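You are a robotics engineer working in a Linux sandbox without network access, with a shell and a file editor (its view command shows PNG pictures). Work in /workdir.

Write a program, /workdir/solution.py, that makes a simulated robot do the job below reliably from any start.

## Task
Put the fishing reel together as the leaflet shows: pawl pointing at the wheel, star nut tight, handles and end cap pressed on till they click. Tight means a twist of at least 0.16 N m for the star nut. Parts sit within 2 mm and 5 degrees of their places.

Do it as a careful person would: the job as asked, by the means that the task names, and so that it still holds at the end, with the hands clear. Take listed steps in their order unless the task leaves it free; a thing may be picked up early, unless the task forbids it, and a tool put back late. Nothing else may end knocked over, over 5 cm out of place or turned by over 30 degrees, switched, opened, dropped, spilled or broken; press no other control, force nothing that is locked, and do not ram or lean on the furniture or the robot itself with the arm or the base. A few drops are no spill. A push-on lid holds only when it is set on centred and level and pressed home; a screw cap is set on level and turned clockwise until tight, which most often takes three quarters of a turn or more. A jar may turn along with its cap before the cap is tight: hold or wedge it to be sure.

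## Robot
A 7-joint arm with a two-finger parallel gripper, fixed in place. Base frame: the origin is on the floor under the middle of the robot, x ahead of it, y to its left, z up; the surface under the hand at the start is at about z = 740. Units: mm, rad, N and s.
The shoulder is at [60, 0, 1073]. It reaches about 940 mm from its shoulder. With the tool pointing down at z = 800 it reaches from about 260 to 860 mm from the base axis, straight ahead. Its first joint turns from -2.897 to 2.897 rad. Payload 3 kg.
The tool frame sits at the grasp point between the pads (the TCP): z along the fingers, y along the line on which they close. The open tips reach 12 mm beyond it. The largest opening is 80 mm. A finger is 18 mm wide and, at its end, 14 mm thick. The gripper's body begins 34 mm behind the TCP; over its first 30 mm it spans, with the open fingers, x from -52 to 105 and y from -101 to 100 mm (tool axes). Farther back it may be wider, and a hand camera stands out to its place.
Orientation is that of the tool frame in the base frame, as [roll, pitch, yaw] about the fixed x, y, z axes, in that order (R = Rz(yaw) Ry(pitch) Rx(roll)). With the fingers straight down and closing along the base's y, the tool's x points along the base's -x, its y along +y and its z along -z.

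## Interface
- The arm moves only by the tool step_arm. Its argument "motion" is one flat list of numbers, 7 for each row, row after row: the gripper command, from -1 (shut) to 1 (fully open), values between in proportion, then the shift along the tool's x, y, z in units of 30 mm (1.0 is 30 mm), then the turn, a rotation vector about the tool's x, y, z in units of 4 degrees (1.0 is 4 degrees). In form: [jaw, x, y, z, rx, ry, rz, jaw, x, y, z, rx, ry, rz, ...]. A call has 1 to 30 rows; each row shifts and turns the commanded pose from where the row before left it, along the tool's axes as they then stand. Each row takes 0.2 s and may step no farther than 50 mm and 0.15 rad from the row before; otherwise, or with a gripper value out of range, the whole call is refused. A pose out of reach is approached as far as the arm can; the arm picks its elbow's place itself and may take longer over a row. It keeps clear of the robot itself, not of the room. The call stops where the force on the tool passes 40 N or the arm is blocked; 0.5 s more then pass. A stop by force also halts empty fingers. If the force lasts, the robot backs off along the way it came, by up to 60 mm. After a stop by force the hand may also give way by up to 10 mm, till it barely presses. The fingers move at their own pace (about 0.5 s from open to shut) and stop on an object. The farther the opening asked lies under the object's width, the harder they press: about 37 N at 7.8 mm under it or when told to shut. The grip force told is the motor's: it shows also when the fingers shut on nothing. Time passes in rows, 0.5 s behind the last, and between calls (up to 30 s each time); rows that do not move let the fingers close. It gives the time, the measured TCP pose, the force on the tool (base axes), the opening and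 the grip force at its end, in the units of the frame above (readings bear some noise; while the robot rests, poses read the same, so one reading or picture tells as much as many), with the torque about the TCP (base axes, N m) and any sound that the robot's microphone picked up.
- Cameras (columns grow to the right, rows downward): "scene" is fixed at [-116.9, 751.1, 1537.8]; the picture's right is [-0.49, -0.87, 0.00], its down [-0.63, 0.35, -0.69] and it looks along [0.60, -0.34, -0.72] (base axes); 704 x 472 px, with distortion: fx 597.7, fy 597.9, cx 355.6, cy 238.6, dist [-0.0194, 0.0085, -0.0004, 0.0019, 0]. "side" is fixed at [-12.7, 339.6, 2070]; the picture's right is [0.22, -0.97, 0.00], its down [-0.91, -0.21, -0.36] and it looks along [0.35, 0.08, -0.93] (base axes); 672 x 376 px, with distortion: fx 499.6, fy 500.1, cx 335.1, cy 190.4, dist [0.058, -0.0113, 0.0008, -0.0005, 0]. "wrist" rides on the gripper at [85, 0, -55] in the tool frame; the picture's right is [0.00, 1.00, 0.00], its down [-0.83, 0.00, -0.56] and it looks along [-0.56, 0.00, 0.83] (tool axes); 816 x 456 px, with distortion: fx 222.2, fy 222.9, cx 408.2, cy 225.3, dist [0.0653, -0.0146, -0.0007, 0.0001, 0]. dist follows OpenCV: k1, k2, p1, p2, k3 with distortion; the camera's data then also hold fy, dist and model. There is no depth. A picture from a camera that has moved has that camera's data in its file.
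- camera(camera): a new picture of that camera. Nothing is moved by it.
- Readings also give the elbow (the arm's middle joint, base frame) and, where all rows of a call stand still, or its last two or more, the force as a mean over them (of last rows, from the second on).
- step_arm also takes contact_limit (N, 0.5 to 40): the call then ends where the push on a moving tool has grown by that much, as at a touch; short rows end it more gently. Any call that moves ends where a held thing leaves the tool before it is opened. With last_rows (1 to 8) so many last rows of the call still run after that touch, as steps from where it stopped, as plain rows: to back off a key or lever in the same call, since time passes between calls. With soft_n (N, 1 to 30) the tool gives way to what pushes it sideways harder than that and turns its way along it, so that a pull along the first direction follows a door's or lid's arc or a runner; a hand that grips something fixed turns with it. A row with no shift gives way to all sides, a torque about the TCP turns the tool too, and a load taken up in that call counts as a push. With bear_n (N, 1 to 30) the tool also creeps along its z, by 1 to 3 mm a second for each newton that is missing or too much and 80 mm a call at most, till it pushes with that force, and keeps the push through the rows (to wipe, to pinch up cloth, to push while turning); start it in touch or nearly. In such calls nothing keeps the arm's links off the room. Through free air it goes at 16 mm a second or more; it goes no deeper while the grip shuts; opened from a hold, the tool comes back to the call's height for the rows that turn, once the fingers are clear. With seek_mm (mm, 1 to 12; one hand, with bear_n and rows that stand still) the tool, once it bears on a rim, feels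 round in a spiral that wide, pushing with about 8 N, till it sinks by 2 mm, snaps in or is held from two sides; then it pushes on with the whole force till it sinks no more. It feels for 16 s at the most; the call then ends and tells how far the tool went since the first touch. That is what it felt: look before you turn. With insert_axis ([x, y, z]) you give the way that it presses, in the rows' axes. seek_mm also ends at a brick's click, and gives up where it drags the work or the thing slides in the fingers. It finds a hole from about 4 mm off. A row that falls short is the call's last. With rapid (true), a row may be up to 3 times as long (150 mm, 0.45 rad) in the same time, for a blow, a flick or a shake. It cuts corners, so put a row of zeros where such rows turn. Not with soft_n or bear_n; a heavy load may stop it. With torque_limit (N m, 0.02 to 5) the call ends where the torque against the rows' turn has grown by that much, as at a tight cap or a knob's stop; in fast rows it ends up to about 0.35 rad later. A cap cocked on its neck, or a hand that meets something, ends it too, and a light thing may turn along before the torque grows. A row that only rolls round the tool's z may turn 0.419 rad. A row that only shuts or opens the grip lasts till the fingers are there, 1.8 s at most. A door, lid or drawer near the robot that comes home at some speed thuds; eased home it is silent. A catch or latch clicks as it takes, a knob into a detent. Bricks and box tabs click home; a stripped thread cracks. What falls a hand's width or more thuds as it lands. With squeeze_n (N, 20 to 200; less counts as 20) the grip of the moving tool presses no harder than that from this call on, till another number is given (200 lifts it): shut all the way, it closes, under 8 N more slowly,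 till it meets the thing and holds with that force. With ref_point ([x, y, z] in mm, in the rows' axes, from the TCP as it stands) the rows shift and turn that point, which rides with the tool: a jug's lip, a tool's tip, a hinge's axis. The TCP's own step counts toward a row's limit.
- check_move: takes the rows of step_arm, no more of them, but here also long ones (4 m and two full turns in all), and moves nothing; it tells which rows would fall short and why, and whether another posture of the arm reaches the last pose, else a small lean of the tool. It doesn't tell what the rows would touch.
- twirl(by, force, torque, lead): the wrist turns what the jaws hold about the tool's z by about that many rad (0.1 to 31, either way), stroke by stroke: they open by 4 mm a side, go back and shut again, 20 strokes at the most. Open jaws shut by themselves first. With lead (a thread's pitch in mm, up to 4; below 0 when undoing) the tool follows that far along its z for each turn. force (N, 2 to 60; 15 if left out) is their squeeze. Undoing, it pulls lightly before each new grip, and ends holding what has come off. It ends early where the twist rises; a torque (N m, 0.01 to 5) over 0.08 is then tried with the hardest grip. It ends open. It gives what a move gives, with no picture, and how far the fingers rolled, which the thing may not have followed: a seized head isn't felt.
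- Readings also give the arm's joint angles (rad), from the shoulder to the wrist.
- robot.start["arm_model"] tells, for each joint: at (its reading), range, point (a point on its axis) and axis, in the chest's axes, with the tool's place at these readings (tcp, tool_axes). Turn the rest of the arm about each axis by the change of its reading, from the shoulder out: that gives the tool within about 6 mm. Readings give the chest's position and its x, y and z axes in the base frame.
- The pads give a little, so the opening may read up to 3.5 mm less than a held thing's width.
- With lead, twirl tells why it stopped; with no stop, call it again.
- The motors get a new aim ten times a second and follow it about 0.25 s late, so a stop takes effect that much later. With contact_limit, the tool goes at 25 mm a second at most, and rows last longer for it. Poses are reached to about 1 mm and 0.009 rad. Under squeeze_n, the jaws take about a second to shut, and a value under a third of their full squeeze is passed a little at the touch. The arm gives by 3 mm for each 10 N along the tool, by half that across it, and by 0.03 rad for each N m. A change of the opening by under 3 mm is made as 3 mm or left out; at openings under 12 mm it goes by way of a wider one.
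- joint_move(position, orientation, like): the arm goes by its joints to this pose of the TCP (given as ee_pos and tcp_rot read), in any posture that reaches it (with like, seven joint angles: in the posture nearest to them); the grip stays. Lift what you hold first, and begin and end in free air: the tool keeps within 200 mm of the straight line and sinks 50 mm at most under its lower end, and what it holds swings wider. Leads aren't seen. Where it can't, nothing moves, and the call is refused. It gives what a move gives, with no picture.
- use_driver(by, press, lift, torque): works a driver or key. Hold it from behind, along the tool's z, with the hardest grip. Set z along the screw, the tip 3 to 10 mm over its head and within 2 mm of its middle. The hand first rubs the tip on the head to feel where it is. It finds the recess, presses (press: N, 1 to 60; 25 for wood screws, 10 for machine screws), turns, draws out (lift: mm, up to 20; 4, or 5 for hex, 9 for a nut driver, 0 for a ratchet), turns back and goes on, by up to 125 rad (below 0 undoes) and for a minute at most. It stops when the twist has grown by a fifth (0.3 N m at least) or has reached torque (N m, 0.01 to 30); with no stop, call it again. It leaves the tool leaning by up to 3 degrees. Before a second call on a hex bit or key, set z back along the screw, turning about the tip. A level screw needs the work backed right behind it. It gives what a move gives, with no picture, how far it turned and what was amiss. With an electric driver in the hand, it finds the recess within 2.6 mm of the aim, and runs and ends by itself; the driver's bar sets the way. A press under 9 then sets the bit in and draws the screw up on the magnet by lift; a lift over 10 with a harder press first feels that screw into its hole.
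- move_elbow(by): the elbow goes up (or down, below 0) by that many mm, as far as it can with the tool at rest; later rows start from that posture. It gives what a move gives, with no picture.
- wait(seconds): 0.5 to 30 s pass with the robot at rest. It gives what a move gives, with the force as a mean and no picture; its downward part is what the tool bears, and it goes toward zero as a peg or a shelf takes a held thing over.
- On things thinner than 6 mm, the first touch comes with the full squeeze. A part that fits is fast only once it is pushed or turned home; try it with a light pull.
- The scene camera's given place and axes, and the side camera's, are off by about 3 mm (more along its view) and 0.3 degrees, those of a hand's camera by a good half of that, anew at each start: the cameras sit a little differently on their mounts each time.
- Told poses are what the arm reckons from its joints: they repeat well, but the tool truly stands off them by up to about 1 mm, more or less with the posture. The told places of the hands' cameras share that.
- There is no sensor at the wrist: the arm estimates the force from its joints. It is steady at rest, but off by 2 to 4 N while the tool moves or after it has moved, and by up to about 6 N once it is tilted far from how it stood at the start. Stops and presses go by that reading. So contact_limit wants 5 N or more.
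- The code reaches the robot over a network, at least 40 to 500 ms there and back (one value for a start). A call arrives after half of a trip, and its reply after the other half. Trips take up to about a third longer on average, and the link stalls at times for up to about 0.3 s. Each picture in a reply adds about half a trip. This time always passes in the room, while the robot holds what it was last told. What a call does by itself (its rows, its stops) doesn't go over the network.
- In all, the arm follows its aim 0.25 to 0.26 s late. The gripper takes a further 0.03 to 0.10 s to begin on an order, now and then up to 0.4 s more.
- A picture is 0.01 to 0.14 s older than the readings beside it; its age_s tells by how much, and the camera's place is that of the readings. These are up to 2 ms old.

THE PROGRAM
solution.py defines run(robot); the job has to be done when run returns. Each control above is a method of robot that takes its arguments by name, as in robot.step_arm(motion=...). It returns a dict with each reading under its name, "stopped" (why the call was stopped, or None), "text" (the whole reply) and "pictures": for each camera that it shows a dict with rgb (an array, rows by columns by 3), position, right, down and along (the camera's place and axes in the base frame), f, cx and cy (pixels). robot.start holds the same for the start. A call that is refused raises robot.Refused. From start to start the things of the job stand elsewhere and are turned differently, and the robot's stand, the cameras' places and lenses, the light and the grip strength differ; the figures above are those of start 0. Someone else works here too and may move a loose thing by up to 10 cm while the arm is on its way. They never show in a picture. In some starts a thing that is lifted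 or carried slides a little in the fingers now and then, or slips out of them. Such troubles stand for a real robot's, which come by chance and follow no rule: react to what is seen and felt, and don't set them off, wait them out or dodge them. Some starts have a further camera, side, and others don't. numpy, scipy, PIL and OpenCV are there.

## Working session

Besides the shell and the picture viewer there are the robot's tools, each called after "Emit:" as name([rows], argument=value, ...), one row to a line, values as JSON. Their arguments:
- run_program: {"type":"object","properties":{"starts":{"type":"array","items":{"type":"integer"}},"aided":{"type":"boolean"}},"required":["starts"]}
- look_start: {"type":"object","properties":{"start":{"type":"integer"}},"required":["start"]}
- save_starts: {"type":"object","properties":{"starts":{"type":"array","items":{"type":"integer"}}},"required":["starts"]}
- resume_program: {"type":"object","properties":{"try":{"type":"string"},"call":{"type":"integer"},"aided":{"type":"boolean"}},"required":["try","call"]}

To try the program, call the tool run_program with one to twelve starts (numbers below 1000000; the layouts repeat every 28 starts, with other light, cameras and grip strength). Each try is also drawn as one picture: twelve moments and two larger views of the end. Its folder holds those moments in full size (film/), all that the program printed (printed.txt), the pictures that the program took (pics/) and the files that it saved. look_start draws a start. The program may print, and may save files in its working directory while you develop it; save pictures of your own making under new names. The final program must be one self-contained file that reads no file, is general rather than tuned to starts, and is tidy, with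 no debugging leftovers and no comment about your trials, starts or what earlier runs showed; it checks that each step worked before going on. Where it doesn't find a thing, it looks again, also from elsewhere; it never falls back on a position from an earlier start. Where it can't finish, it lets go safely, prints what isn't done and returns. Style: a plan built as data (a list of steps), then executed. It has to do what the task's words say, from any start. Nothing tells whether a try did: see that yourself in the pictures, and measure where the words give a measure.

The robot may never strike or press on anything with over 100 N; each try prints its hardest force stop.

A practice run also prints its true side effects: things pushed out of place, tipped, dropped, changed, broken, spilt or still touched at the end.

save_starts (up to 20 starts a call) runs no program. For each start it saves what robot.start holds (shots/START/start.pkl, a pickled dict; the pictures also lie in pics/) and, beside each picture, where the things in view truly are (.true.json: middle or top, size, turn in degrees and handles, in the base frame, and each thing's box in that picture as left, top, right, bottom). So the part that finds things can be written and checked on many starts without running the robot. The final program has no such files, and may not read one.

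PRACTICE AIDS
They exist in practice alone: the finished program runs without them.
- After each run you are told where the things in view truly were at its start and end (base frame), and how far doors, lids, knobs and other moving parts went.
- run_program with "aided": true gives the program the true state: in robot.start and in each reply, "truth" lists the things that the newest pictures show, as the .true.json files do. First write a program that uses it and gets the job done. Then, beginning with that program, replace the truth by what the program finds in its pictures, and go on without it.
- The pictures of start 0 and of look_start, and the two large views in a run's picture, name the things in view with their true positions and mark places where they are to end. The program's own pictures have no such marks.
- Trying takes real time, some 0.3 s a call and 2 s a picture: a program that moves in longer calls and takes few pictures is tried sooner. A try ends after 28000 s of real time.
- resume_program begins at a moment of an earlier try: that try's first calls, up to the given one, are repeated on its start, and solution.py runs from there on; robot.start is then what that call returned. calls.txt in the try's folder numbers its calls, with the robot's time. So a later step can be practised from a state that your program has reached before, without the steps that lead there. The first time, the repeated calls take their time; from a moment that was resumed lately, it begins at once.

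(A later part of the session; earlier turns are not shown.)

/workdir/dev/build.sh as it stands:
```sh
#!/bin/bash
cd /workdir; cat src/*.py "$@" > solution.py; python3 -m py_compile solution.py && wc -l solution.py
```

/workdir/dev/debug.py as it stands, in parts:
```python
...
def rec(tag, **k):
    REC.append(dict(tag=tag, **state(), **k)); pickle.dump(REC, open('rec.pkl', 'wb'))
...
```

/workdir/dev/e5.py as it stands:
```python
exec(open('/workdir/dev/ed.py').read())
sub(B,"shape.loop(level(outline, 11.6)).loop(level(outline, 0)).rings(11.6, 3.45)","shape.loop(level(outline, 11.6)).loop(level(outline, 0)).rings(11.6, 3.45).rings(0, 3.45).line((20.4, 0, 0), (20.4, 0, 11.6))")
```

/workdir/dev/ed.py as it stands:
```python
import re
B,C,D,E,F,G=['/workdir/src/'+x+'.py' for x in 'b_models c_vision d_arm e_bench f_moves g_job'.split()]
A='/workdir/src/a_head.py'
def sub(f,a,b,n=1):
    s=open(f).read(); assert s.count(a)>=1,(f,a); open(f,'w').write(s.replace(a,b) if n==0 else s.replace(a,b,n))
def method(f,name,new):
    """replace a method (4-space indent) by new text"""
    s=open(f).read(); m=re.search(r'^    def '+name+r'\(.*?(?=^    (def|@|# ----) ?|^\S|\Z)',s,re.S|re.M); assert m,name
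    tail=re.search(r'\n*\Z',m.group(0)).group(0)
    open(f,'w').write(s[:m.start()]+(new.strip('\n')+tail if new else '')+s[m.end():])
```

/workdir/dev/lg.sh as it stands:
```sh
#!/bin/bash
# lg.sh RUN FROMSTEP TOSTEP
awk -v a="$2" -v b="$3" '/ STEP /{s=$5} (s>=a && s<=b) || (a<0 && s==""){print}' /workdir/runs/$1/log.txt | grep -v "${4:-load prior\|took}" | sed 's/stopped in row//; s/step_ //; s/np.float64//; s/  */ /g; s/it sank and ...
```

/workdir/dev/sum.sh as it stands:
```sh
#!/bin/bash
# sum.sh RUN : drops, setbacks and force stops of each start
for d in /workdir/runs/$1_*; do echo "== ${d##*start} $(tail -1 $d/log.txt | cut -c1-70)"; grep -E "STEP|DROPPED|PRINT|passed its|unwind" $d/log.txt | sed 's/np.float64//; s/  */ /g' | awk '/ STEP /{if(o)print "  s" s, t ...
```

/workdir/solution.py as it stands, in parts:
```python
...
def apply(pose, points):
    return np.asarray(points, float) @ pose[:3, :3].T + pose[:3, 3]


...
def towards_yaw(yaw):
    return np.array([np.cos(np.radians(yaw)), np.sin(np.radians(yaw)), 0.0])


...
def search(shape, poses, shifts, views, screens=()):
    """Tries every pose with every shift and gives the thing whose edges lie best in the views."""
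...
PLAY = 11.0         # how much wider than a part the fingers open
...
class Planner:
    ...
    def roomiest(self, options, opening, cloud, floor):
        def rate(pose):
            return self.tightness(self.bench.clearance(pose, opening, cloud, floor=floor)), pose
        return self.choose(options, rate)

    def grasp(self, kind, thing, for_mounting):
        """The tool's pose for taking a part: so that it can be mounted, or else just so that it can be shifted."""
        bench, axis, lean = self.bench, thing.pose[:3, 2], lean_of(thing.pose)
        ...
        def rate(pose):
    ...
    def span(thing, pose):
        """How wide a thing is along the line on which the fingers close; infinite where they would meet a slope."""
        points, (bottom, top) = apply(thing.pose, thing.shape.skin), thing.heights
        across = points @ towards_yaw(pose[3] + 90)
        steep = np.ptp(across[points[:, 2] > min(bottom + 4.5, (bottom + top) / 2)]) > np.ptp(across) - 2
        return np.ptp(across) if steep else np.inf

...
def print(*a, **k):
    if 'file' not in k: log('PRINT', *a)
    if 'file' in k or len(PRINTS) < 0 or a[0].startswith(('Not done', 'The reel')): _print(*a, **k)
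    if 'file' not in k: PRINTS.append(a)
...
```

Emit:
run_program(starts=[203,204,205,206,207,208,209,210,211,212,213,214])

```text
start 203: the program ran to its end; ended at 918 s after 473 calls; force stops 0; side effects: none; picture: runs/061_start203/film.png
truly, at the start (base frame, mm): toothed click wheel middle [505.0, 292.0, 745.0], turned -128.0 degrees; ball bearing middle [690.0, 390.0, 759.0], turned -90.0 degrees; wooden spool middle [382.0, 97.0, 763.0], turned -165.0 degrees; ball bearing middle [690.0, 290.0, 759.0], turned -90.0 degrees; leather drag washer middle [694.0, 342.0, 757.0], turned -91.0 degrees; black drag collar middle [572.0, 448.0, 744.0], turned 72.0 degrees; red pawl middle [413.0, 265.0, 746.0], turned 153.0 degrees; star nut middle [413.0, 448.0, 746.0], turned -64.0 degrees; brass end cap middle [513.0, -28.0, 749.0], turned -14.0 degrees; cream handle middle [541.0, -177.0, 751.0], turned -9.0 degrees; cream handle middle [658.0, -159.0, 751.0], turned -18.0 degrees
truly, at the end (base frame, mm): toothed click wheel middle [650.0, 120.0, 785.0], turned -149.0 degrees; ball bearing middle [650.0, 120.0, 839.0], turned -112.0 degrees; wooden spool middle [650.0, 120.0, 818.0], turned -91.0 degrees; ball bearing middle [650.0, 120.0, 794.0], turned -90.0 degrees; leather drag washer middle [650.0, 121.0, 845.0], turned -95.0 degrees; black drag collar middle [650.0, 120.0, 851.0], turned 55.0 degrees; red pawl middle [650.0, 85.0, 782.0], turned -90.0 degrees; star nut middle [650.0, 120.0, 862.0], turned -110.0 degrees; brass end cap middle [650.0, 120.0, 881.0], turned -4.0 degrees; cream handle middle [651.0, 174.0, 840.0], turned 125.0 degrees; cream handle middle [649.0, 66.0, 840.0], turned -125.0 degrees
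The reel is put together.
clock 917.5 real 855 cpu 70

start 204: the program ran to its end; ended at 796 s after 443 calls; force stops 0; side effects: none; picture: runs/061_start204/film.png
truly, at the start (base frame, mm): toothed click wheel middle [457.0, 555.0, 745.0], turned -169.0 degrees; ball bearing middle [424.0, 693.0, 759.0], turned -45.0 degrees; wooden spool middle [767.0, 353.0, 763.0], turned 82.0 degrees; ball bearing middle [495.0, 622.0, 759.0], turned -45.0 degrees; leather drag washer middle [461.0, 661.0, 757.0], turned -47.0 degrees; black drag collar middle [355.0, 699.0, 744.0], turned 169.0 degrees; red pawl middle [277.0, 493.0, 746.0], turned 64.0 degrees; star nut middle [363.0, 480.0, 746.0], turned 128.0 degrees; brass end cap middle [497.0, 240.0, 749.0], turned 84.0 degrees; cream handle middle [431.0, 307.0, 751.0], turned 99.0 degrees; cream handle middle [618.0, 288.0, 751.0], turned 60.0 degrees
truly, at the end (base frame, mm): toothed click wheel middle [587.0, 474.0, 785.0], turned 164.0 degrees; ball bearing middle [587.0, 474.0, 839.0], turned -78.0 degrees; wooden spool middle [587.0, 473.0, 818.0], turned 135.0 degrees; ball bearing middle [587.0, 474.0, 794.0], turned -45.0 degrees; leather drag washer middle [586.0, 474.0, 845.0], turned -66.0 degrees; black drag collar middle [587.0, 474.0, 851.0], turned 179.0 degrees; red pawl middle [611.0, 450.0, 782.0], turned -46.0 degrees; star nut middle [587.0, 474.0, 863.0], turned 101.0 degrees; brass end cap middle [587.0, 474.0, 880.0], turned 84.0 degrees; cream handle middle [549.0, 511.0, 839.0], turned -168.0 degrees; cream handle middle [626.0, 435.0, 840.0], turned -56.0 degrees
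The reel is put together.
clock 795.9 real 767 cpu 54

start 205: the program ran to its end; ended at 965 s after 457 calls; force stops 0; side effects: none; picture: runs/061_start205/film.png
truly, at the start (base frame, mm): toothed click wheel middle [521.0, 114.0, 745.0], turned -42.0 degrees; ball bearing middle [740.0, 290.0, 759.0], turned -90.0 degrees; wooden spool middle [739.0, -163.0, 763.0], turned -3.0 degrees; ball bearing middle [740.0, 190.0, 759.0], turned -90.0 degrees; leather drag washer middle [749.0, 238.0, 757.0], turned -81.0 degrees; black drag collar middle [673.0, 364.0, 744.0], turned 145.0 degrees; red pawl middle [457.0, 120.0, 746.0], turned 30.0 degrees; star nut middle [483.0, 197.0, 746.0], turned -103.0 degrees; brass end cap middle [614.0, -94.0, 749.0], turned -114.0 degrees; cream handle middle [478.0, -31.0, 751.0], turned 166.0 degrees; cream handle middle [582.0, -248.0, 751.0], turned 86.0 degrees
truly, at the end (base frame, mm): toothed click wheel middle [700.0, 20.0, 785.0], turned -35.0 degrees; ball bearing middle [700.0, 20.0, 794.0], turned -111.0 degrees; wooden spool middle [700.0, 20.0, 818.0], turned -90.0 degrees; ball bearing middle [701.0, 20.0, 839.0], turned -30.0 degrees; leather drag washer middle [700.0, 20.0, 845.0], turned -87.0 degrees; black drag collar middle [700.0, 20.0, 851.0], turned 124.0 degrees; red pawl middle [700.0, -14.0, 782.0], turned -91.0 degrees; star nut middle [700.0, 20.0, 863.0], turned -109.0 degrees; brass end cap middle [700.0, 20.0, 880.0], turned -163.0 degrees; cream handle middle [701.0, 74.0, 840.0], turned 120.0 degrees; cream handle middle [700.0, -34.0, 840.0], turned -121.0 degrees
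The reel is put together.
clock 964.8 real 869 cpu 63

start 206: the program ran to its end; ended at 775 s after 402 calls; force stops 0; side effects: none; picture: runs/061_start206/film.png
truly, at the start (base frame, mm): toothed click wheel middle [311.0, 676.0, 745.0], turned 19.0 degrees; ball bearing middle [318.0, 799.0, 759.0], turned -45.0 degrees; wooden spool middle [709.0, 411.0, 763.0], turned 17.0 degrees; ball bearing middle [389.0, 728.0, 759.0], turned -45.0 degrees; leather drag washer middle [357.0, 766.0, 757.0], turned -42.0 degrees; black drag collar middle [253.0, 750.0, 744.0], turned 61.0 degrees; red pawl middle [319.0, 611.0, 746.0], turned 44.0 degrees; star nut middle [229.0, 625.0, 746.0], turned 27.0 degrees; brass end cap middle [573.0, 478.0, 749.0], turned -123.0 degrees; cream handle middle [496.0, 359.0, 751.0], turned 140.0 degrees; cream handle middle [551.0, 274.0, 751.0], turned -158.0 degrees
truly, at the end (base frame, mm): toothed click wheel middle [480.0, 580.0, 785.0], turned -11.0 degrees; ball bearing middle [481.0, 580.0, 839.0], turned -57.0 degrees; wooden spool middle [481.0, 580.0, 818.0], turned -45.0 degrees; ball bearing middle [481.0, 580.0, 794.0], turned -52.0 degrees; leather drag washer middle [481.0, 580.0, 845.0], turned -56.0 degrees; black drag collar middle [481.0, 580.0, 851.0], turned 34.0 degrees; red pawl middle [506.0, 555.0, 782.0], turned -47.0 degrees; star nut middle [481.0, 580.0, 863.0], turned -9.0 degrees; brass end cap middle [481.0, 580.0, 880.0], turned 167.0 degrees; cream handle middle [443.0, 618.0, 839.0], turned 171.0 degrees; cream handle middle [519.0, 541.0, 840.0], turned -82.0 degrees
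The reel is put together.
clock 775.4 real 745 cpu 50

start 207: the program ran to its end; ended at 856 s after 425 calls; force stops 0; side effects: none; picture: runs/061_start207/film.png
truly, at the start (base frame, mm): toothed click wheel middle [484.0, 104.0, 745.0], turned -102.0 degrees; ball bearing middle [690.0, 290.0, 759.0], turned -90.0 degrees; wooden spool middle [580.0, -294.0, 763.0], turned -16.0 degrees; ball bearing middle [690.0, 190.0, 759.0], turned -90.0 degrees; leather drag washer middle [695.0, 246.0, 756.0], turned -90.0 degrees; black drag collar middle [521.0, 182.0, 744.0], turned 43.0 degrees; red pawl middle [385.0, 191.0, 746.0], turned 38.0 degrees; star nut middle [477.0, 310.0, 746.0], turned -147.0 degrees; brass end cap middle [649.0, -104.0, 749.0], turned 133.0 degrees; cream handle middle [526.0, -157.0, 751.0], turned -52.0 degrees; cream handle middle [442.0, -306.0, 751.0], turned 22.0 degrees
truly, at the end (base frame, mm): toothed click wheel middle [650.0, 20.0, 785.0], turned -106.0 degrees; ball bearing middle [650.0, 20.0, 794.0], turned -120.0 degrees; wooden spool middle [650.0, 20.0, 817.0], turned -90.0 degrees; ball bearing middle [650.0, 20.0, 839.0], turned -29.0 degrees; leather drag washer middle [650.0, 21.0, 845.0], turned -168.0 degrees; black drag collar middle [650.0, 20.0, 851.0], turned 39.0 degrees; red pawl middle [650.0, -15.0, 782.0], turned -91.0 degrees; star nut middle [650.0, 20.0, 862.0], turned -171.0 degrees; brass end cap middle [650.0, 20.0, 880.0], turned 53.0 degrees; cream handle middle [650.0, 74.0, 840.0], turned 120.0 degrees; cream handle middle [650.0, -34.0, 840.0], turned -144.0 degrees
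The reel is put together.
clock 855.4 real 791 cpu 57

start 208: the program ran to its end; ended at 851 s after 460 calls; force stops 0; side effects: none; picture: runs/061_start208/film.png
truly, at the start (base frame, mm): toothed click wheel middle [651.0, 227.0, 745.0], turned 49.0 degrees; ball bearing middle [740.0, 290.0, 759.0], turned -90.0 degrees; wooden spool middle [704.0, -322.0, 763.0], turned 95.0 degrees; ball bearing middle [740.0, 190.0, 759.0], turned -90.0 degrees; leather drag washer middle [754.0, 245.0, 757.0], turned -84.0 degrees; black drag collar middle [824.0, 97.0, 744.0], turned -89.0 degrees; red pawl middle [573.0, 80.0, 746.0], turned 158.0 degrees; star nut middle [474.0, 265.0, 746.0], turned 32.0 degrees; brass end cap middle [660.0, -177.0, 749.0], turned -70.0 degrees; cream handle middle [600.0, -200.0, 751.0], turned 100.0 degrees; cream handle middle [462.0, -247.0, 751.0], turned 19.0 degrees
truly, at the end (base frame, mm): toothed click wheel middle [700.0, 20.0, 785.0], turned 21.0 degrees; ball bearing middle [700.0, 20.0, 794.0], turned -138.0 degrees; wooden spool middle [700.0, 20.0, 818.0], turned 91.0 degrees; ball bearing middle [700.0, 20.0, 838.0], turned -111.0 degrees; leather drag washer middle [700.0, 20.0, 844.0], turned -153.0 degrees; black drag collar middle [700.0, 20.0, 851.0], turned -94.0 degrees; red pawl middle [700.0, -15.0, 782.0], turned -90.0 degrees; star nut middle [700.0, 20.0, 862.0], turned 10.0 degrees; brass end cap middle [700.0, 20.0, 880.0], turned -66.0 degrees; cream handle middle [699.0, 74.0, 840.0], turned 109.0 degrees; cream handle middle [701.0, -34.0, 840.0], turned -143.0 degrees
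The reel is put together.
clock 851.2 real 798 cpu 63

start 209: the program ran to its end; ended at 841 s after 487 calls; force stops 0; side effects: none; picture: runs/061_start209/film.png
truly, at the start (base frame, mm): toothed click wheel middle [627.0, 135.0, 745.0], turned -171.0 degrees; ball bearing middle [690.0, 240.0, 759.0], turned -90.0 degrees; wooden spool middle [684.0, -317.0, 763.0], turned -165.0 degrees; ball bearing middle [690.0, 140.0, 759.0], turned -90.0 degrees; leather drag washer middle [701.0, 189.0, 757.0], turned -90.0 degrees; black drag collar middle [502.0, 94.0, 744.0], turned 6.0 degrees; red pawl middle [568.0, 113.0, 746.0], turned 86.0 degrees; star nut middle [586.0, 288.0, 746.0], turned -32.0 degrees; brass end cap middle [522.0, -193.0, 749.0], turned -125.0 degrees; cream handle middle [543.0, -306.0, 751.0], turned 22.0 degrees; cream handle middle [450.0, -284.0, 751.0], turned 100.0 degrees
truly, at the end (base frame, mm): toothed click wheel middle [650.0, -30.0, 785.0], turned 174.0 degrees; ball bearing middle [650.0, -30.0, 794.0], turned -110.0 degrees; wooden spool middle [650.0, -30.0, 817.0], turned -89.0 degrees; ball bearing middle [651.0, -30.0, 838.0], turned -121.0 degrees; leather drag washer middle [650.0, -30.0, 844.0], turned -106.0 degrees; black drag collar middle [650.0, -30.0, 851.0], turned 5.0 degrees; red pawl middle [650.0, -65.0, 782.0], turned -88.0 degrees; star nut middle [650.0, -30.0, 863.0], turned -58.0 degrees; brass end cap middle [650.0, -30.0, 880.0], turned -106.0 degrees; cream handle middle [651.0, -84.0, 840.0], turned -107.0 degrees; cream handle middle [649.0, 24.0, 840.0], turned 124.0 degrees
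The reel is put together.
clock 840.8 real 789 cpu 61

start 210: the program ran to its end; ended at 778 s after 443 calls; force stops 0; side effects: none; picture: runs/061_start210/film.png
truly, at the start (base frame, mm): toothed click wheel middle [584.0, 219.0, 745.0], turned -81.0 degrees; ball bearing middle [740.0, 340.0, 759.0], turned -90.0 degrees; wooden spool middle [644.0, -309.0, 763.0], turned -23.0 degrees; ball bearing middle [740.0, 240.0, 759.0], turned -90.0 degrees; leather drag washer middle [740.0, 290.0, 757.0], turned -90.0 degrees; black drag collar middle [668.0, 234.0, 744.0], turned 158.0 degrees; red pawl middle [512.0, 232.0, 746.0], turned 119.0 degrees; star nut middle [650.0, 482.0, 746.0], turned 131.0 degrees; brass end cap middle [694.0, -81.0, 749.0], turned 56.0 degrees; cream handle middle [582.0, -15.0, 751.0], turned 159.0 degrees; cream handle middle [605.0, -154.0, 751.0], turned -49.0 degrees
truly, at the end (base frame, mm): toothed click wheel middle [700.0, 70.0, 785.0], turned -101.0 degrees; ball bearing middle [700.0, 70.0, 838.0], turned -110.0 degrees; wooden spool middle [700.0, 70.0, 818.0], turned 90.0 degrees; ball bearing middle [700.0, 70.0, 794.0], turned -125.0 degrees; leather drag washer middle [700.0, 70.0, 844.0], turned -95.0 degrees; black drag collar middle [700.0, 70.0, 851.0], turned -171.0 degrees; red pawl middle [700.0, 35.0, 782.0], turned -89.0 degrees; star nut middle [700.0, 70.0, 863.0], turned 131.0 degrees; brass end cap middle [700.0, 70.0, 880.0], turned 6.0 degrees; cream handle middle [700.0, 16.0, 840.0], turned -145.0 degrees; cream handle middle [700.0, 124.0, 840.0], turned 123.0 degrees
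The reel is put together.
clock 777.8 real 754 cpu 56

start 211: the program ran to its end; ended at 771 s after 427 calls; force stops 0; side effects: none; picture: runs/061_start211/film.png
truly, at the start (base frame, mm): toothed click wheel middle [670.0, 74.0, 745.0], turned 36.0 degrees; ball bearing middle [740.0, 190.0, 759.0], turned -90.0 degrees; wooden spool middle [823.0, -419.0, 763.0], turned 44.0 degrees; ball bearing middle [740.0, 90.0, 759.0], turned -90.0 degrees; leather drag washer middle [740.0, 140.0, 757.0], turned -90.0 degrees; black drag collar middle [557.0, -75.0, 744.0], turned -69.0 degrees; red pawl middle [585.0, 70.0, 746.0], turned 90.0 degrees; star nut middle [475.0, 154.0, 746.0], turned 102.0 degrees; brass end cap middle [539.0, -172.0, 749.0], turned 95.0 degrees; cream handle middle [475.0, -125.0, 751.0], turned 177.0 degrees; cream handle middle [619.0, -373.0, 751.0], turned -50.0 degrees
truly, at the end (base frame, mm): toothed click wheel middle [700.0, -80.0, 785.0], turned 21.0 degrees; ball bearing middle [700.0, -80.0, 794.0], turned -120.0 degrees; wooden spool middle [700.0, -81.0, 818.0], turned -91.0 degrees; ball bearing middle [700.0, -80.0, 839.0], turned -121.0 degrees; leather drag washer middle [700.0, -80.0, 845.0], turned -100.0 degrees; black drag collar middle [700.0, -80.0, 851.0], turned -70.0 degrees; red pawl middle [700.0, -115.0, 782.0], turned -89.0 degrees; star nut middle [700.0, -80.0, 863.0], turned 110.0 degrees; brass end cap middle [700.0, -80.0, 880.0], turned 100.0 degrees; cream handle middle [699.0, -135.0, 840.0], turned -121.0 degrees; cream handle middle [701.0, -27.0, 840.0], turned 120.0 degrees
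The reel is put together.
clock 770.6 real 753 cpu 51

start 212: the program ran to its end; ended at 810 s after 458 calls; force stops 0; side effects: none; picture: runs/061_start212/film.png
truly, at the start (base frame, mm): toothed click wheel middle [392.0, 452.0, 745.0], turned 148.0 degrees; ball bearing middle [429.0, 688.0, 758.0], turned -46.0 degrees; wooden spool middle [781.0, 274.0, 763.0], turned 63.0 degrees; ball bearing middle [495.0, 622.0, 759.0], turned -45.0 degrees; leather drag washer middle [463.0, 660.0, 757.0], turned -46.0 degrees; black drag collar middle [385.0, 598.0, 744.0], turned -163.0 degrees; red pawl middle [475.0, 425.0, 746.0], turned 114.0 degrees; star nut middle [295.0, 429.0, 746.0], turned 59.0 degrees; brass end cap middle [646.0, 240.0, 749.0], turned -43.0 degrees; cream handle middle [666.0, 180.0, 751.0], turned -59.0 degrees; cream handle middle [547.0, 152.0, 751.0], turned 107.0 degrees
truly, at the end (base frame, mm): toothed click wheel middle [587.0, 473.0, 785.0], turned 129.0 degrees; ball bearing middle [587.0, 474.0, 839.0], turned -15.0 degrees; wooden spool middle [588.0, 473.0, 818.0], turned 134.0 degrees; ball bearing middle [587.0, 474.0, 794.0], turned -80.0 degrees; leather drag washer middle [587.0, 474.0, 845.0], turned -65.0 degrees; black drag collar middle [587.0, 474.0, 852.0], turned -167.0 degrees; red pawl middle [611.0, 449.0, 782.0], turned -45.0 degrees; star nut middle [587.0, 474.0, 863.0], turned 42.0 degrees; brass end cap middle [587.0, 474.0, 880.0], turned -43.0 degrees; cream handle middle [550.0, 512.0, 839.0], turned 161.0 degrees; cream handle middle [625.0, 435.0, 840.0], turned -82.0 degrees
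The reel is put together.
clock 810.1 real 781 cpu 65

start 213: the program ran to its end; ended at 870 s after 457 calls; force stops 0; side effects: none; picture: runs/061_start213/film.png
truly, at the start (base frame, mm): toothed click wheel middle [565.0, 138.0, 745.0], turned 146.0 degrees; ball bearing middle [690.0, 290.0, 759.0], turned -90.0 degrees; wooden spool middle [396.0, -61.0, 763.0], turned -169.0 degrees; ball bearing middle [690.0, 190.0, 759.0], turned -90.0 degrees; leather drag washer middle [695.0, 246.0, 756.0], turned -86.0 degrees; black drag collar middle [521.0, 50.0, 744.0], turned 30.0 degrees; red pawl middle [486.0, 184.0, 746.0], turned -114.0 degrees; star nut middle [384.0, 94.0, 746.0], turned 7.0 degrees; brass end cap middle [527.0, -2.0, 749.0], turned 179.0 degrees; cream handle middle [631.0, -133.0, 751.0], turned 44.0 degrees; cream handle middle [702.0, -270.0, 751.0], turned -136.0 degrees
truly, at the end (base frame, mm): toothed click wheel middle [650.0, 20.0, 785.0], turned 62.0 degrees; ball bearing middle [650.0, 20.0, 839.0], turned -94.0 degrees; wooden spool middle [650.0, 20.0, 818.0], turned -91.0 degrees; ball bearing middle [650.0, 20.0, 794.0], turned -89.0 degrees; leather drag washer middle [650.0, 20.0, 845.0], turned -166.0 degrees; black drag collar middle [650.0, 20.0, 851.0], turned 44.0 degrees; red pawl middle [650.0, -15.0, 782.0], turned -91.0 degrees; star nut middle [650.0, 20.0, 863.0], turned 1.0 degrees; brass end cap middle [650.0, 20.0, 880.0], turned 175.0 degrees; cream handle middle [649.0, -34.0, 840.0], turned -142.0 degrees; cream handle middle [650.0, 74.0, 840.0], turned 120.0 degrees
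The reel is put together.
clock 869.7 real 831 cpu 62

start 214: the program ran to its end; ended at 715 s after 398 calls; force stops 1, the hardest at 40 N; side effects: none; picture: runs/061_start214/film.png
truly, at the start (base frame, mm): toothed click wheel middle [514.0, 133.0, 745.0], turned 12.0 degrees; ball bearing middle [690.0, 240.0, 759.0], turned -90.0 degrees; wooden spool middle [610.0, -228.0, 763.0], turned -175.0 degrees; ball bearing middle [690.0, 140.0, 759.0], turned -90.0 degrees; leather drag washer middle [696.0, 191.0, 757.0], turned -84.0 degrees; black drag collar middle [520.0, 324.0, 744.0], turned 118.0 degrees; red pawl middle [514.0, 58.0, 746.0], turned 125.0 degrees; star nut middle [594.0, 253.0, 746.0], turned -118.0 degrees; brass end cap middle [486.0, -20.0, 749.0], turned -88.0 degrees; cream handle middle [470.0, -185.0, 751.0], turned 175.0 degrees; cream handle middle [487.0, -317.0, 751.0], turned -40.0 degrees
truly, at the end (base frame, mm): toothed click wheel middle [650.0, -30.0, 785.0], turned 11.0 degrees; ball bearing middle [650.0, -30.0, 839.0], turned -134.0 degrees; wooden spool middle [650.0, -30.0, 818.0], turned -89.0 degrees; ball bearing middle [650.0, -30.0, 794.0], turned -105.0 degrees; leather drag washer middle [650.0, -30.0, 845.0], turned -98.0 degrees; black drag collar middle [650.0, -30.0, 851.0], turned 89.0 degrees; red pawl middle [650.0, -64.0, 782.0], turned -90.0 degrees; star nut middle [650.0, -30.0, 862.0], turned -120.0 degrees; brass end cap middle [650.0, -30.0, 880.0], turned -83.0 degrees; cream handle middle [651.0, -84.0, 840.0], turned -121.0 degrees; cream handle middle [649.0, 24.0, 840.0], turned 117.0 degrees
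The reel is put together.
clock 714.6 real 707 cpu 52
```

```bash
cd /workdir && dev/sum.sh 061; grep -h -B3 -A3 "passed its" runs/061_start214/log.txt | cut -c1-220; echo; grep -c "TOUCH" runs/061_start*/log.txt
```

```text
== 203 473 p77 918s PRINT The reel is put together.
  s2 114s-202s  UNWIND;
  s3 202s-226s  spool slipped out of t;
  s6 388s-448s  collar slipped out of ;
  s9 732s-869s  arm was stopped on its; arm was stopped on its;
== 204 443 p70 796s PRINT The reel is put together.
== 205 457 p70 965s PRINT The reel is put together.
  s3 267s-298s  spool slipped out of t;
== 206 402 p65 775s PRINT The reel is put together.
== 207 425 p64 855s PRINT The reel is put together.
== 208 460 p68 851s PRINT The reel is put together.
  s0 24s-104s  click wheel slipped ou;
== 209 487 p70 841s PRINT The reel is put together.
  s7 430s-657s  star nut slipped out o;
== 210 443 p65 778s PRINT The reel is put together.
== 211 427 p63 771s PRINT The reel is put together.
== 212 458 p69 810s PRINT The reel is put together.
  s1 69s-166s  fingers landed on some;
  s4 267s-376s  bearing slipped out of;
== 213 457 p67 870s PRINT The reel is put together.
== 214 398 p64 715s PRINT The reel is put together.
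  s4 212s-268s  FORCE;
177 p29 266s    step_ [649.2 -29.7 854. ] F [-7.   2.4 22.4] w 15.2   
178 p29 266s    step_ [649.2 -29.7 854. ] F [-8.8  2.7 27.2] w 15.2   
179 p29 267s    step_ [649.2 -29.7 854. ] F [-10.5   3.3  32.1] w 15.2   
180 p29 268s    step_ [648.8 -29.9 854.5] F [ 0.  -0.6  2. ] w 15.2 stopped in row 2: the force on the tool passed its limit at 40 N (the readings are from after the stop)  
180 p29 268s   pressed -1.0
180 p29 268s STEP 5 washer on the spindle
181 p29 268s   plan grasp [695.2 191.2 764.4  15.    0. ] (True,)

runs/061_start203/log.txt:11
runs/061_start204/log.txt:13
runs/061_start205/log.txt:15
runs/061_start206/log.txt:11
runs/061_start207/log.txt:14
runs/061_start208/log.txt:16
runs/061_start209/log.txt:15
runs/061_start210/log.txt:16
runs/061_start211/log.txt:9
runs/061_start212/log.txt:12
runs/061_start213/log.txt:14
runs/061_start214/log.txt:10
```

View /workdir/runs/061_start203/film.png

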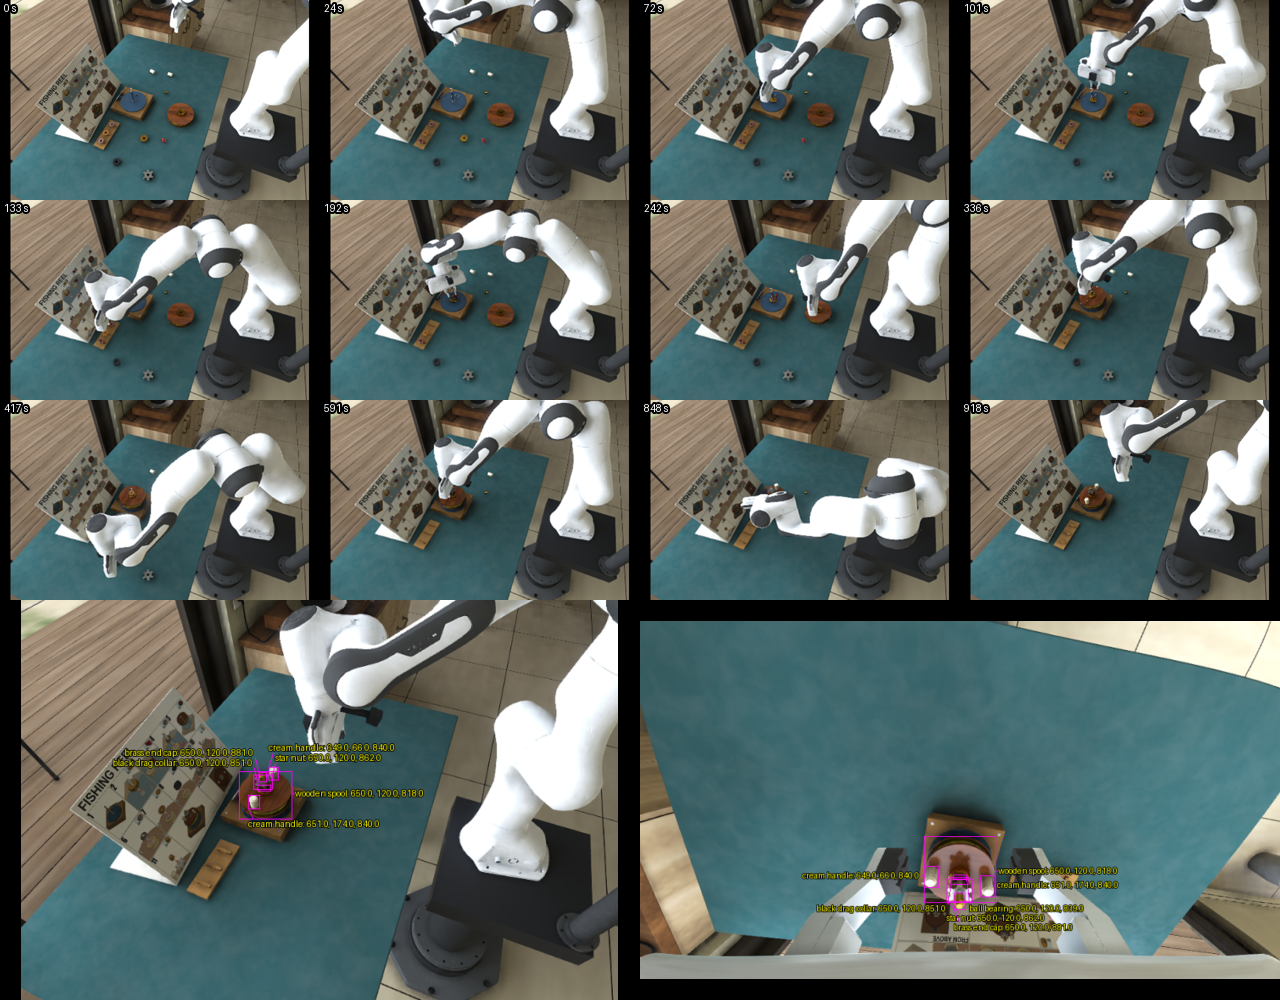

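```bash
cd /workdir && W=230 dev/lg.sh 061_start203 9 11; echo; W=200 dev/lg.sh 061_start212 1 2 | head -30
```

```text
357 p57 732s STEP 9 handle on the left pin
358 p57 732s plan grasp [ 533. -176.8 757.5 171.9 -32.5] (True,)
360 p58 741s measure handle 1 0.75 [ 540.4 -178.1 751.4] lean 87
361 p58 741s plan grasp [ 533.5 -177.1 757.5 171.4 -32.5] (True,)
366 p58 749s [ 534.4 -177.9 758.5] F [0.6 1.8 1.1] w 32.8 ['out of reach, approached as far as the arm can: row 1 (row 1: joint 6, 7 at its end (1 is at the shoulder); short by 3.0 mm and 0.017 rad)'] 
366 p58 749s PRINT handle on the left pin: the arm was stopped on its way
367 p58 749s plan grasp [ 533.5 -177.1 757.5 171.4 -32.5] (True,)
370 p59 754s measure handle 1 0.73 [ 540.4 -177.9 751.4] lean 87
371 p59 754s plan grasp [ 533.5 -176.9 757.5 171.5 -32.5] (True,)
376 p59 762s [ 533.6 -177.6 758.4] F [ 0.5 -0.1 1.8] w 32.8 ['out of reach, approached as far as the arm can: row 1 (row 1: joint 6, 7 at its end (1 is at the shoulder); short by 3.0 mm and 0.017 rad)'] 
376 p59 762s PRINT handle on the left pin: the arm was stopped on its way
393 p64 790s sight {'handle': [-1, -1], 'nd cap': [-1]}
394 p64 790s plan grasp [ 533.1 -176.7 757.5 172. -32.5] (True,)
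396 p65 805s measure handle 1 0.74 [ 540.8 -177.9 751.4] lean 87
397 p65 805s plan grasp [ 533.9 -176.8 757.5 171.3 -32.5] (True,)
408 p65 821s plan viewing [649. 119.8 926. 30. 0. ] 
411 p66 831s base [649. 119.9 740. ] -0.1
411 p66 831s spool [0.8 0.5] [89.7] []
412 p66 831s plan mounting [647.6 177.2 846.1 -60. 55.5] 
415 p67 838s load [0.52, 0.65] [16.4 -0.2 16.1] [649.6 173.5 878.3] lean 1
415 p67 838s base [649.6 120.2 740. ] -0.1
418 p67 845s [647.8 179.2 847.7] F [ 1.8 -2.3 2.6] w 21.2 5: TOUCH 
419 p68 845s load [0.52, 0.45] [16. -0.1 16. ] [650.1 174.9 841. ] lean 1
419 p68 845s release [ -0.1 0.8 -15. ]
422 p69 848s base [649.6 120.2 740. ] 0.1
422 p69 848s inspect 0.67 1.8 [650.3 174.4 841.3] lean 1
423 p69 848s plan pressing [649.8 174.4 867. 10. 0. ] 
429 p69 860s [650.6 175. 867.7] F [ 0.7 -1.1 10.6] w 0.0 
430 p69 861s [650.9 175.1 867.2] F [ 0.4 -1. 12.5] w 0.0 
431 p69 862s [651.6 175.2 866.2] F [-0.2 -1.3 15.2] w 0.0 
432 p69 863s [651.8 176.2 865.5] F [ 1. 0.8 17.5] w 0.0 ['heard: snap'] 
433 p69 864s pressed -1.5
434 p70 864s base [649.7 119.8 740. ] -0.1
434 p70 864s inspect 0.67 -0.4 [650.6 174.1 839.1] lean 1
435 p70 864s plan viewing [649.7 119.8 926. 0. 0. ] 
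438 p71 869s base [649.6 119.7 740. ] -0.0
438 p71 869s spool [0.8 0.7] [89.0] []
438 p71 869s STEP 10 end cap on the spindle
439 p71 869s plan grasp [511.9 -28.8 754.8 0. -6. ] (True,)
441 p72 874s measure end cap 1 0.78 [512.5 -27.9 749. ] lean 0
442 p72 874s plan grasp [512.5 -27.9 754.6 0. -6. ] (True,)
449 p72 884s plan mounting [649.8 119.7 885.9 10. -5.9] 
452 p73 890s load [0.68, 0.68] [-1.4 0.3 14.6] [649.9 120.6 909.9] lean 1
452 p73 890s base [649.6 120. 740. ] -0.1
458 p73 899s [650.4 120.5 887.3] F [ 1.4 -0.4 1.6] w 17.0 3: TOUCH 
459 p74 899s load [0.63, 0.62] [-1.4 -0.2 14.8] [650.1 120.3 881.4] lean 0
459 p74 899s release [ 0.5 0.4 -7.6]
462 p75 902s base [649.6 119.9 740. ] -0.1
462 p75 902s inspect 0.8 1.7 [649.5 120.1 881.7] lean 0
463 p75 902s plan pressing [649.6 119.9 901. 10. 0. ] 
467 p75 908s [649.7 120.2 902.6] F [-0.5 -1.3 5.2] w 0.0 ['heard: snap'] 
468 p75 909s pressed 1.6
469 p76 909s base [649.6 119.9 740. ] -0.1
469 p76 909s inspect 0.75 1.7 [649.5 120.2 881.7] lean 0
470 p76 909s plan viewing [649.6 119.9 926. 60. 0. ] 
472 p77 913s base [649.4 120.1 740. ] -0.2
472 p77 913s spool [0.8 0.6] [88.8] []
473 p77 918s PRINT The reel is put together.

 44 p11 69s STEP 1 pawl on the pawl pin
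 44 p11 69s plan grasp None (True,)
 44 p11 69s plan grasp None (False,)
 45 p11 69s plan viewing [472.2 429.9 820.7 30. 0. ] 
 48 p12 73s measure pawl 1 0.86 [474.3 424.5 746. ] lean 0
 48 p12 73s plan grasp None (True,)
 48 p12 73s plan grasp None (False,)
 49 p12 73s plan pinch [471.6 430.4 754. 45. 0. ] 
 52 p12 80s [472.7 430.4 762.3] F [-2.1 1.2 0.1] w 37.5 5: TOUCH 
 52 p12 80s PRINT pawl on the pawl pin: the fingers landed on something beside the pawl
 52 p12 80s plan grasp None (True,)
 52 p12 80s plan grasp None (False,)
 53 p12 80s plan viewing [471.6 430.4 821. 0. 0. ] 
 56 p13 85s measure pawl 1 0.89 [471. 427.7 746. ] lean 0
 56 p13 85s plan grasp None (True,)
 56 p13 85s plan grasp None (False,)
 57 p13 85s plan pinch [469.3 434. 756.2 45. 28. ] 
 64 p13 97s plan parking [425. 325. 755.9 -60. 27.9] 
 68 p13 109s [425.2 325.8 757.4] F [-1.1 -0.3 3. ] w 12.6 14: TOUCH 
 68 p13 109s release [-191.5 -117.9 -44. ]
 71 p13 111s plan grasp [424.8 325.4 761. 179.6 27.9] (True,)
 75 p14 121s measure pawl 1 0.71 [416.1 334.1 746. ] lean 0
 76 p14 121s plan grasp [421.2 330.1 759.5 141.7 28. ] (True,)
 78 p15 124s measure pawl 1 0.71 [416.3 334.7 746. ] lean 0
 79 p15 124s plan grasp [421.4 330.6 759.5 141.1 28. ] (True,)
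 87 p15 134s plan mounting [616.8 442.9 795.3 134.9 28.1] 
 91 p16 142s load [0.51, 0.49] [ 8.6 0.8 17.3] [611.2 447.4 813.3] lean 0
 91 p16 142s base [586.2 472.5 740. ] 45.4
 96 p17 148s load [0.4, 0.5] [ 8.7 0.3 17.6] [611.5 448.8 782.1] lean 0
 96 p17 148s release [ 0.1 0.9 -9.4]
```

```bash
cd /workdir && python3 - <<'EOF'
exec(open('dev/ed.py').read())
sub(F, """        def rate(pose):
            opening = self.span(thing, pose) + PLAY
            gap =""", """        def rate(pose):
            closing = towards_yaw(pose[3] + 90)
            across = (apply(thing.pose, thing.shape.skin) - pose[:3]) @ closing
            pose = pose + np.r_[closing * (across.min() + across.max()) / 2, 0, 0]
            opening = self.span(thing, pose) + PLAY
            gap =""")
EOF
dev/build.sh && python3 - <<'EOF'
import ast,re,collections
src=open('/workdir/solution.py').read(); t=ast.parse(src)
print('long', [i+1 for i,l in enumerate(src.splitlines()) if len(l)>120])
names=collections.Counter(re.findall(r'[A-Za-z_][A-Za-z_0-9]*',src))
defs=[n.name for n in ast.walk(t) if isinstance(n,(ast.FunctionDef,ast.ClassDef))]
defs+=[x.id for n in t.body if isinstance(n,ast.Assign) for tt in n.targets for x in ast.walk(tt) if isinstance(x,ast.Name)]
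print('unused',[d for d in defs if names[d]<2])
for f in ast.walk(t):
    if isinstance(f,ast.FunctionDef):
        st={x.id for x in ast.walk(f) if isinstance(x,ast.Name) and isinstance(x.ctx,ast.Store)}|{a.arg for a in f.args.args}
        ld={x.id for x in ast.walk(f) if isinstance(x,ast.Name) and isinstance(x.ctx,ast.Load)}
        if st-ld-{'_','self'}: print(f.name, st-ld-{'_','self'})
print([l.strip() for l in src.splitlines() if re.search(r'open\(|truth|pickle|debug|trial|start \d|print\(',l)])
EOF
python3 -m pyflakes solution.py 2>&1 | head; cat dev/lib.py | head -60
```

```text
1989 solution.py
long []
unused ['run', '__str__']
["print(f'{step}: {setback}')", "print(f'withdrawing: {setback}')", "print(f'Stopped: {trouble!r}')", "print('Not done: ' + ', '.join(map(str, steps)) if steps else 'The reel is put together.')"]
python3.13: No module named pyflakes
import sys,glob; sys.path.insert(0,'/workdir/dev')
from util import loadpic,save,start,truth,tri,onplane,ortho
import json,pickle,time
exec(''.join(open(f).read() for f in sorted(glob.glob(__import__('os').environ.get('SRC','/workdir/src')+'/*.py'))))
np.set_printoptions(precision=2,suppress=True,linewidth=160)
def toolof(p):
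    """tool frame from a wrist picture's told camera"""
    A=np.array([p['right'],p['down'],p['along']]); 
    C=np.array([[0,1,0],[-np.cos(CA),0,-np.sin(CA)],[-np.sin(CA),0,np.cos(CA)]])
    T=np.eye(4); T[:3,:3]=A.T@C; T[:3,3]=np.array(p['position'])-T[:3,:3]@[85,0,-55]; return T
CA=np.arctan2(.5619,.8272)
def draw(p,view,things,screens=(),k=4,pad=14,size=None):
    px=[view.trace(t,screens)[1] for t in things]; allp=np.concatenate(px)
    if not len(allp): allp=view.project(things[0].place[None])
    c=(allp.min(0)+allp.max(0))/2; h=(allp.max(0)-allp.min(0)).max()/2+pad
    size=size or int(2*h*k); k=size/(2*h)
    M=np.array([[-k,0,size/2+k*c[0]],[0,-k,size/2+k*c[1]]])
    im=cv2.warpAffine(p['rgb'],M,(size,size),flags=cv2.INTER_CUBIC)
    for q in allp@M[:,:2].T+M[:,2]: cv2.circle(im,(int(q[0]*16),int(q[1]*16)),18,(255,0,255),-1,cv2.LINE_AA,4)
    return im
def sheet(ims,cols,name='viz/a.png'):
    ims=list(ims)
    while len(ims)%cols: ims.append(ims[0]*0)
    save('/workdir/'+name,np.vstack([np.hstack(ims[i:i+cols]) for i in range(0,len(ims),cols)]))
_cal={}
def calib(s):
    if s not in _cal:
        st=start(s); p=st['pictures']['wrist']; T=np.eye(4); T[:3,:3]=Rotation.from_euler('xyz',st['tcp_rot']).as_matrix(); T[:3,3]=st['ee_pos']
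        v=View(p); G=np.stack(np.meshgrid(*[np.arange(-5.6,5.7,.7)]*3),-1).reshape(-1,3)
        t,q=fit(search(pad_shape(80),[T],G,[v]),[v],(5,5,5,.01,.01,.01)); _cal[s]=v.axes@(T[:3,3]-t.place)
    return _cal[s]
def getview(run,n,opening=80):
    d=glob.glob(f'/workdir/runs/{run}' if '_' in run else f'/workdir/runs/{run}_*')[0]; s=int(d.split('start')[-1])
    p=loadpic(f'{d}/pics/{n:03d}_wrist.png'); v=View(p,[Thing(hand_shape(opening),toolof(p))],calib(s)); v.p=p; return v
def dataset(run,tags=None):
    """yields (start, meta entry, view, base pose)"""
    for d in sorted(glob.glob(f'/workdir/runs/{run}_*')):
        s=int(d.split('start')[-1]); meta=pickle.load(open(d+'/meta.pkl','rb')); S=[m for m in meta if m['tag']=='S'][0]
        c,sn=np.cos(np.radians(S['yaw'])),np.sin(np.radians(S['yaw'])); R=np.array([[c,-sn],[sn,c]]); pos=R@((R.T@S['S']/10).round()*10)
        files=sorted(glob.glob(d+'/pics/*_wrist.png'))[1:]
        for f,m in zip(files,[m for m in meta if m['tag']!='S']):
            if tags and m['tag'] not in tags: continue
            p=loadpic(f); T=np.eye(4); T[:3,:3]=Rotation.from_euler('xyz',m['rot']).as_matrix(); T[:3,3]=m['ee']; m['T']=T
            v=View(p,[Thing(hand_shape(80),T)],calib(s)); v.p=p
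            v.table_tone=tone(s)
            yield s,m,v,frame((*pos,740),S['yaw'])
def tune(build,x0,items,name='',sig=.7,rot=.01):
    x=np.array(x0,float); k=len(x); D=[np.zeros(4) for _ in items]
    for reach in (3,2.5,2,1.5,1.25,1.25):
        sh=build(x); shs=[build(x+1e-5*e) for e in np.eye(k)]
        H=np.eye(k)*.02; b=(x0-x)*.02; keep=[]; R=[]
        for (pose0,v,scr),d in zip(items,D):
            pose=frame(d[:3])@pose0@frame(yaw=d[3]); X,Tn=sh.edges(pose,v.eye); seen=v.sees(X,[Thing(sh,pose),*scr])
            if seen.sum()<5: keep.append(None); continue
            X,Tn=X[seen],Tn[seen]; px=v.project(X); al=unit(v.project(X+.1*Tn)-px); n=np.c_[-al[:,1],al[:,0]]
            off,cl=nearest_edges(v,px,n,reach); w=cl**2/(1+(off/(.3*reach))**2)
            J=np.zeros((len(X),k))
            for i,s2 in enumerate(shs):
                Y=s2.edges(pose,v.eye)[0]
                if len(Y)==len(seen): J[:,i]=((v.project(Y[seen])-px)*n).sum(1)/1e-5
```

```bash
cd /workdir && python3 - <<'EOF'
import pickle,glob,numpy as np
out=[]
for d in sorted(glob.glob('runs/06[1]_*')+glob.glob('runs/05[34]_*')+glob.glob('runs/049_*')):
    try: R=pickle.load(open(d+'/rec.pkl','rb'))
    except Exception as e: continue
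    E=[(r['reading']['elbow'][2],r['reading']['elbow'],r['step'],r['call']) for r in R if 'elbow' in r['reading']]
    out.append((min(E)[0],d[5:],min(E)[1:]))
for o in sorted(out)[:10]: print(o)
EOF
```

```text
Traceback (most recent call last):
  File "<stdin>", line 7, in <module>
TypeError: '<' not supported between instances of 'int' and 'NoneType'
```

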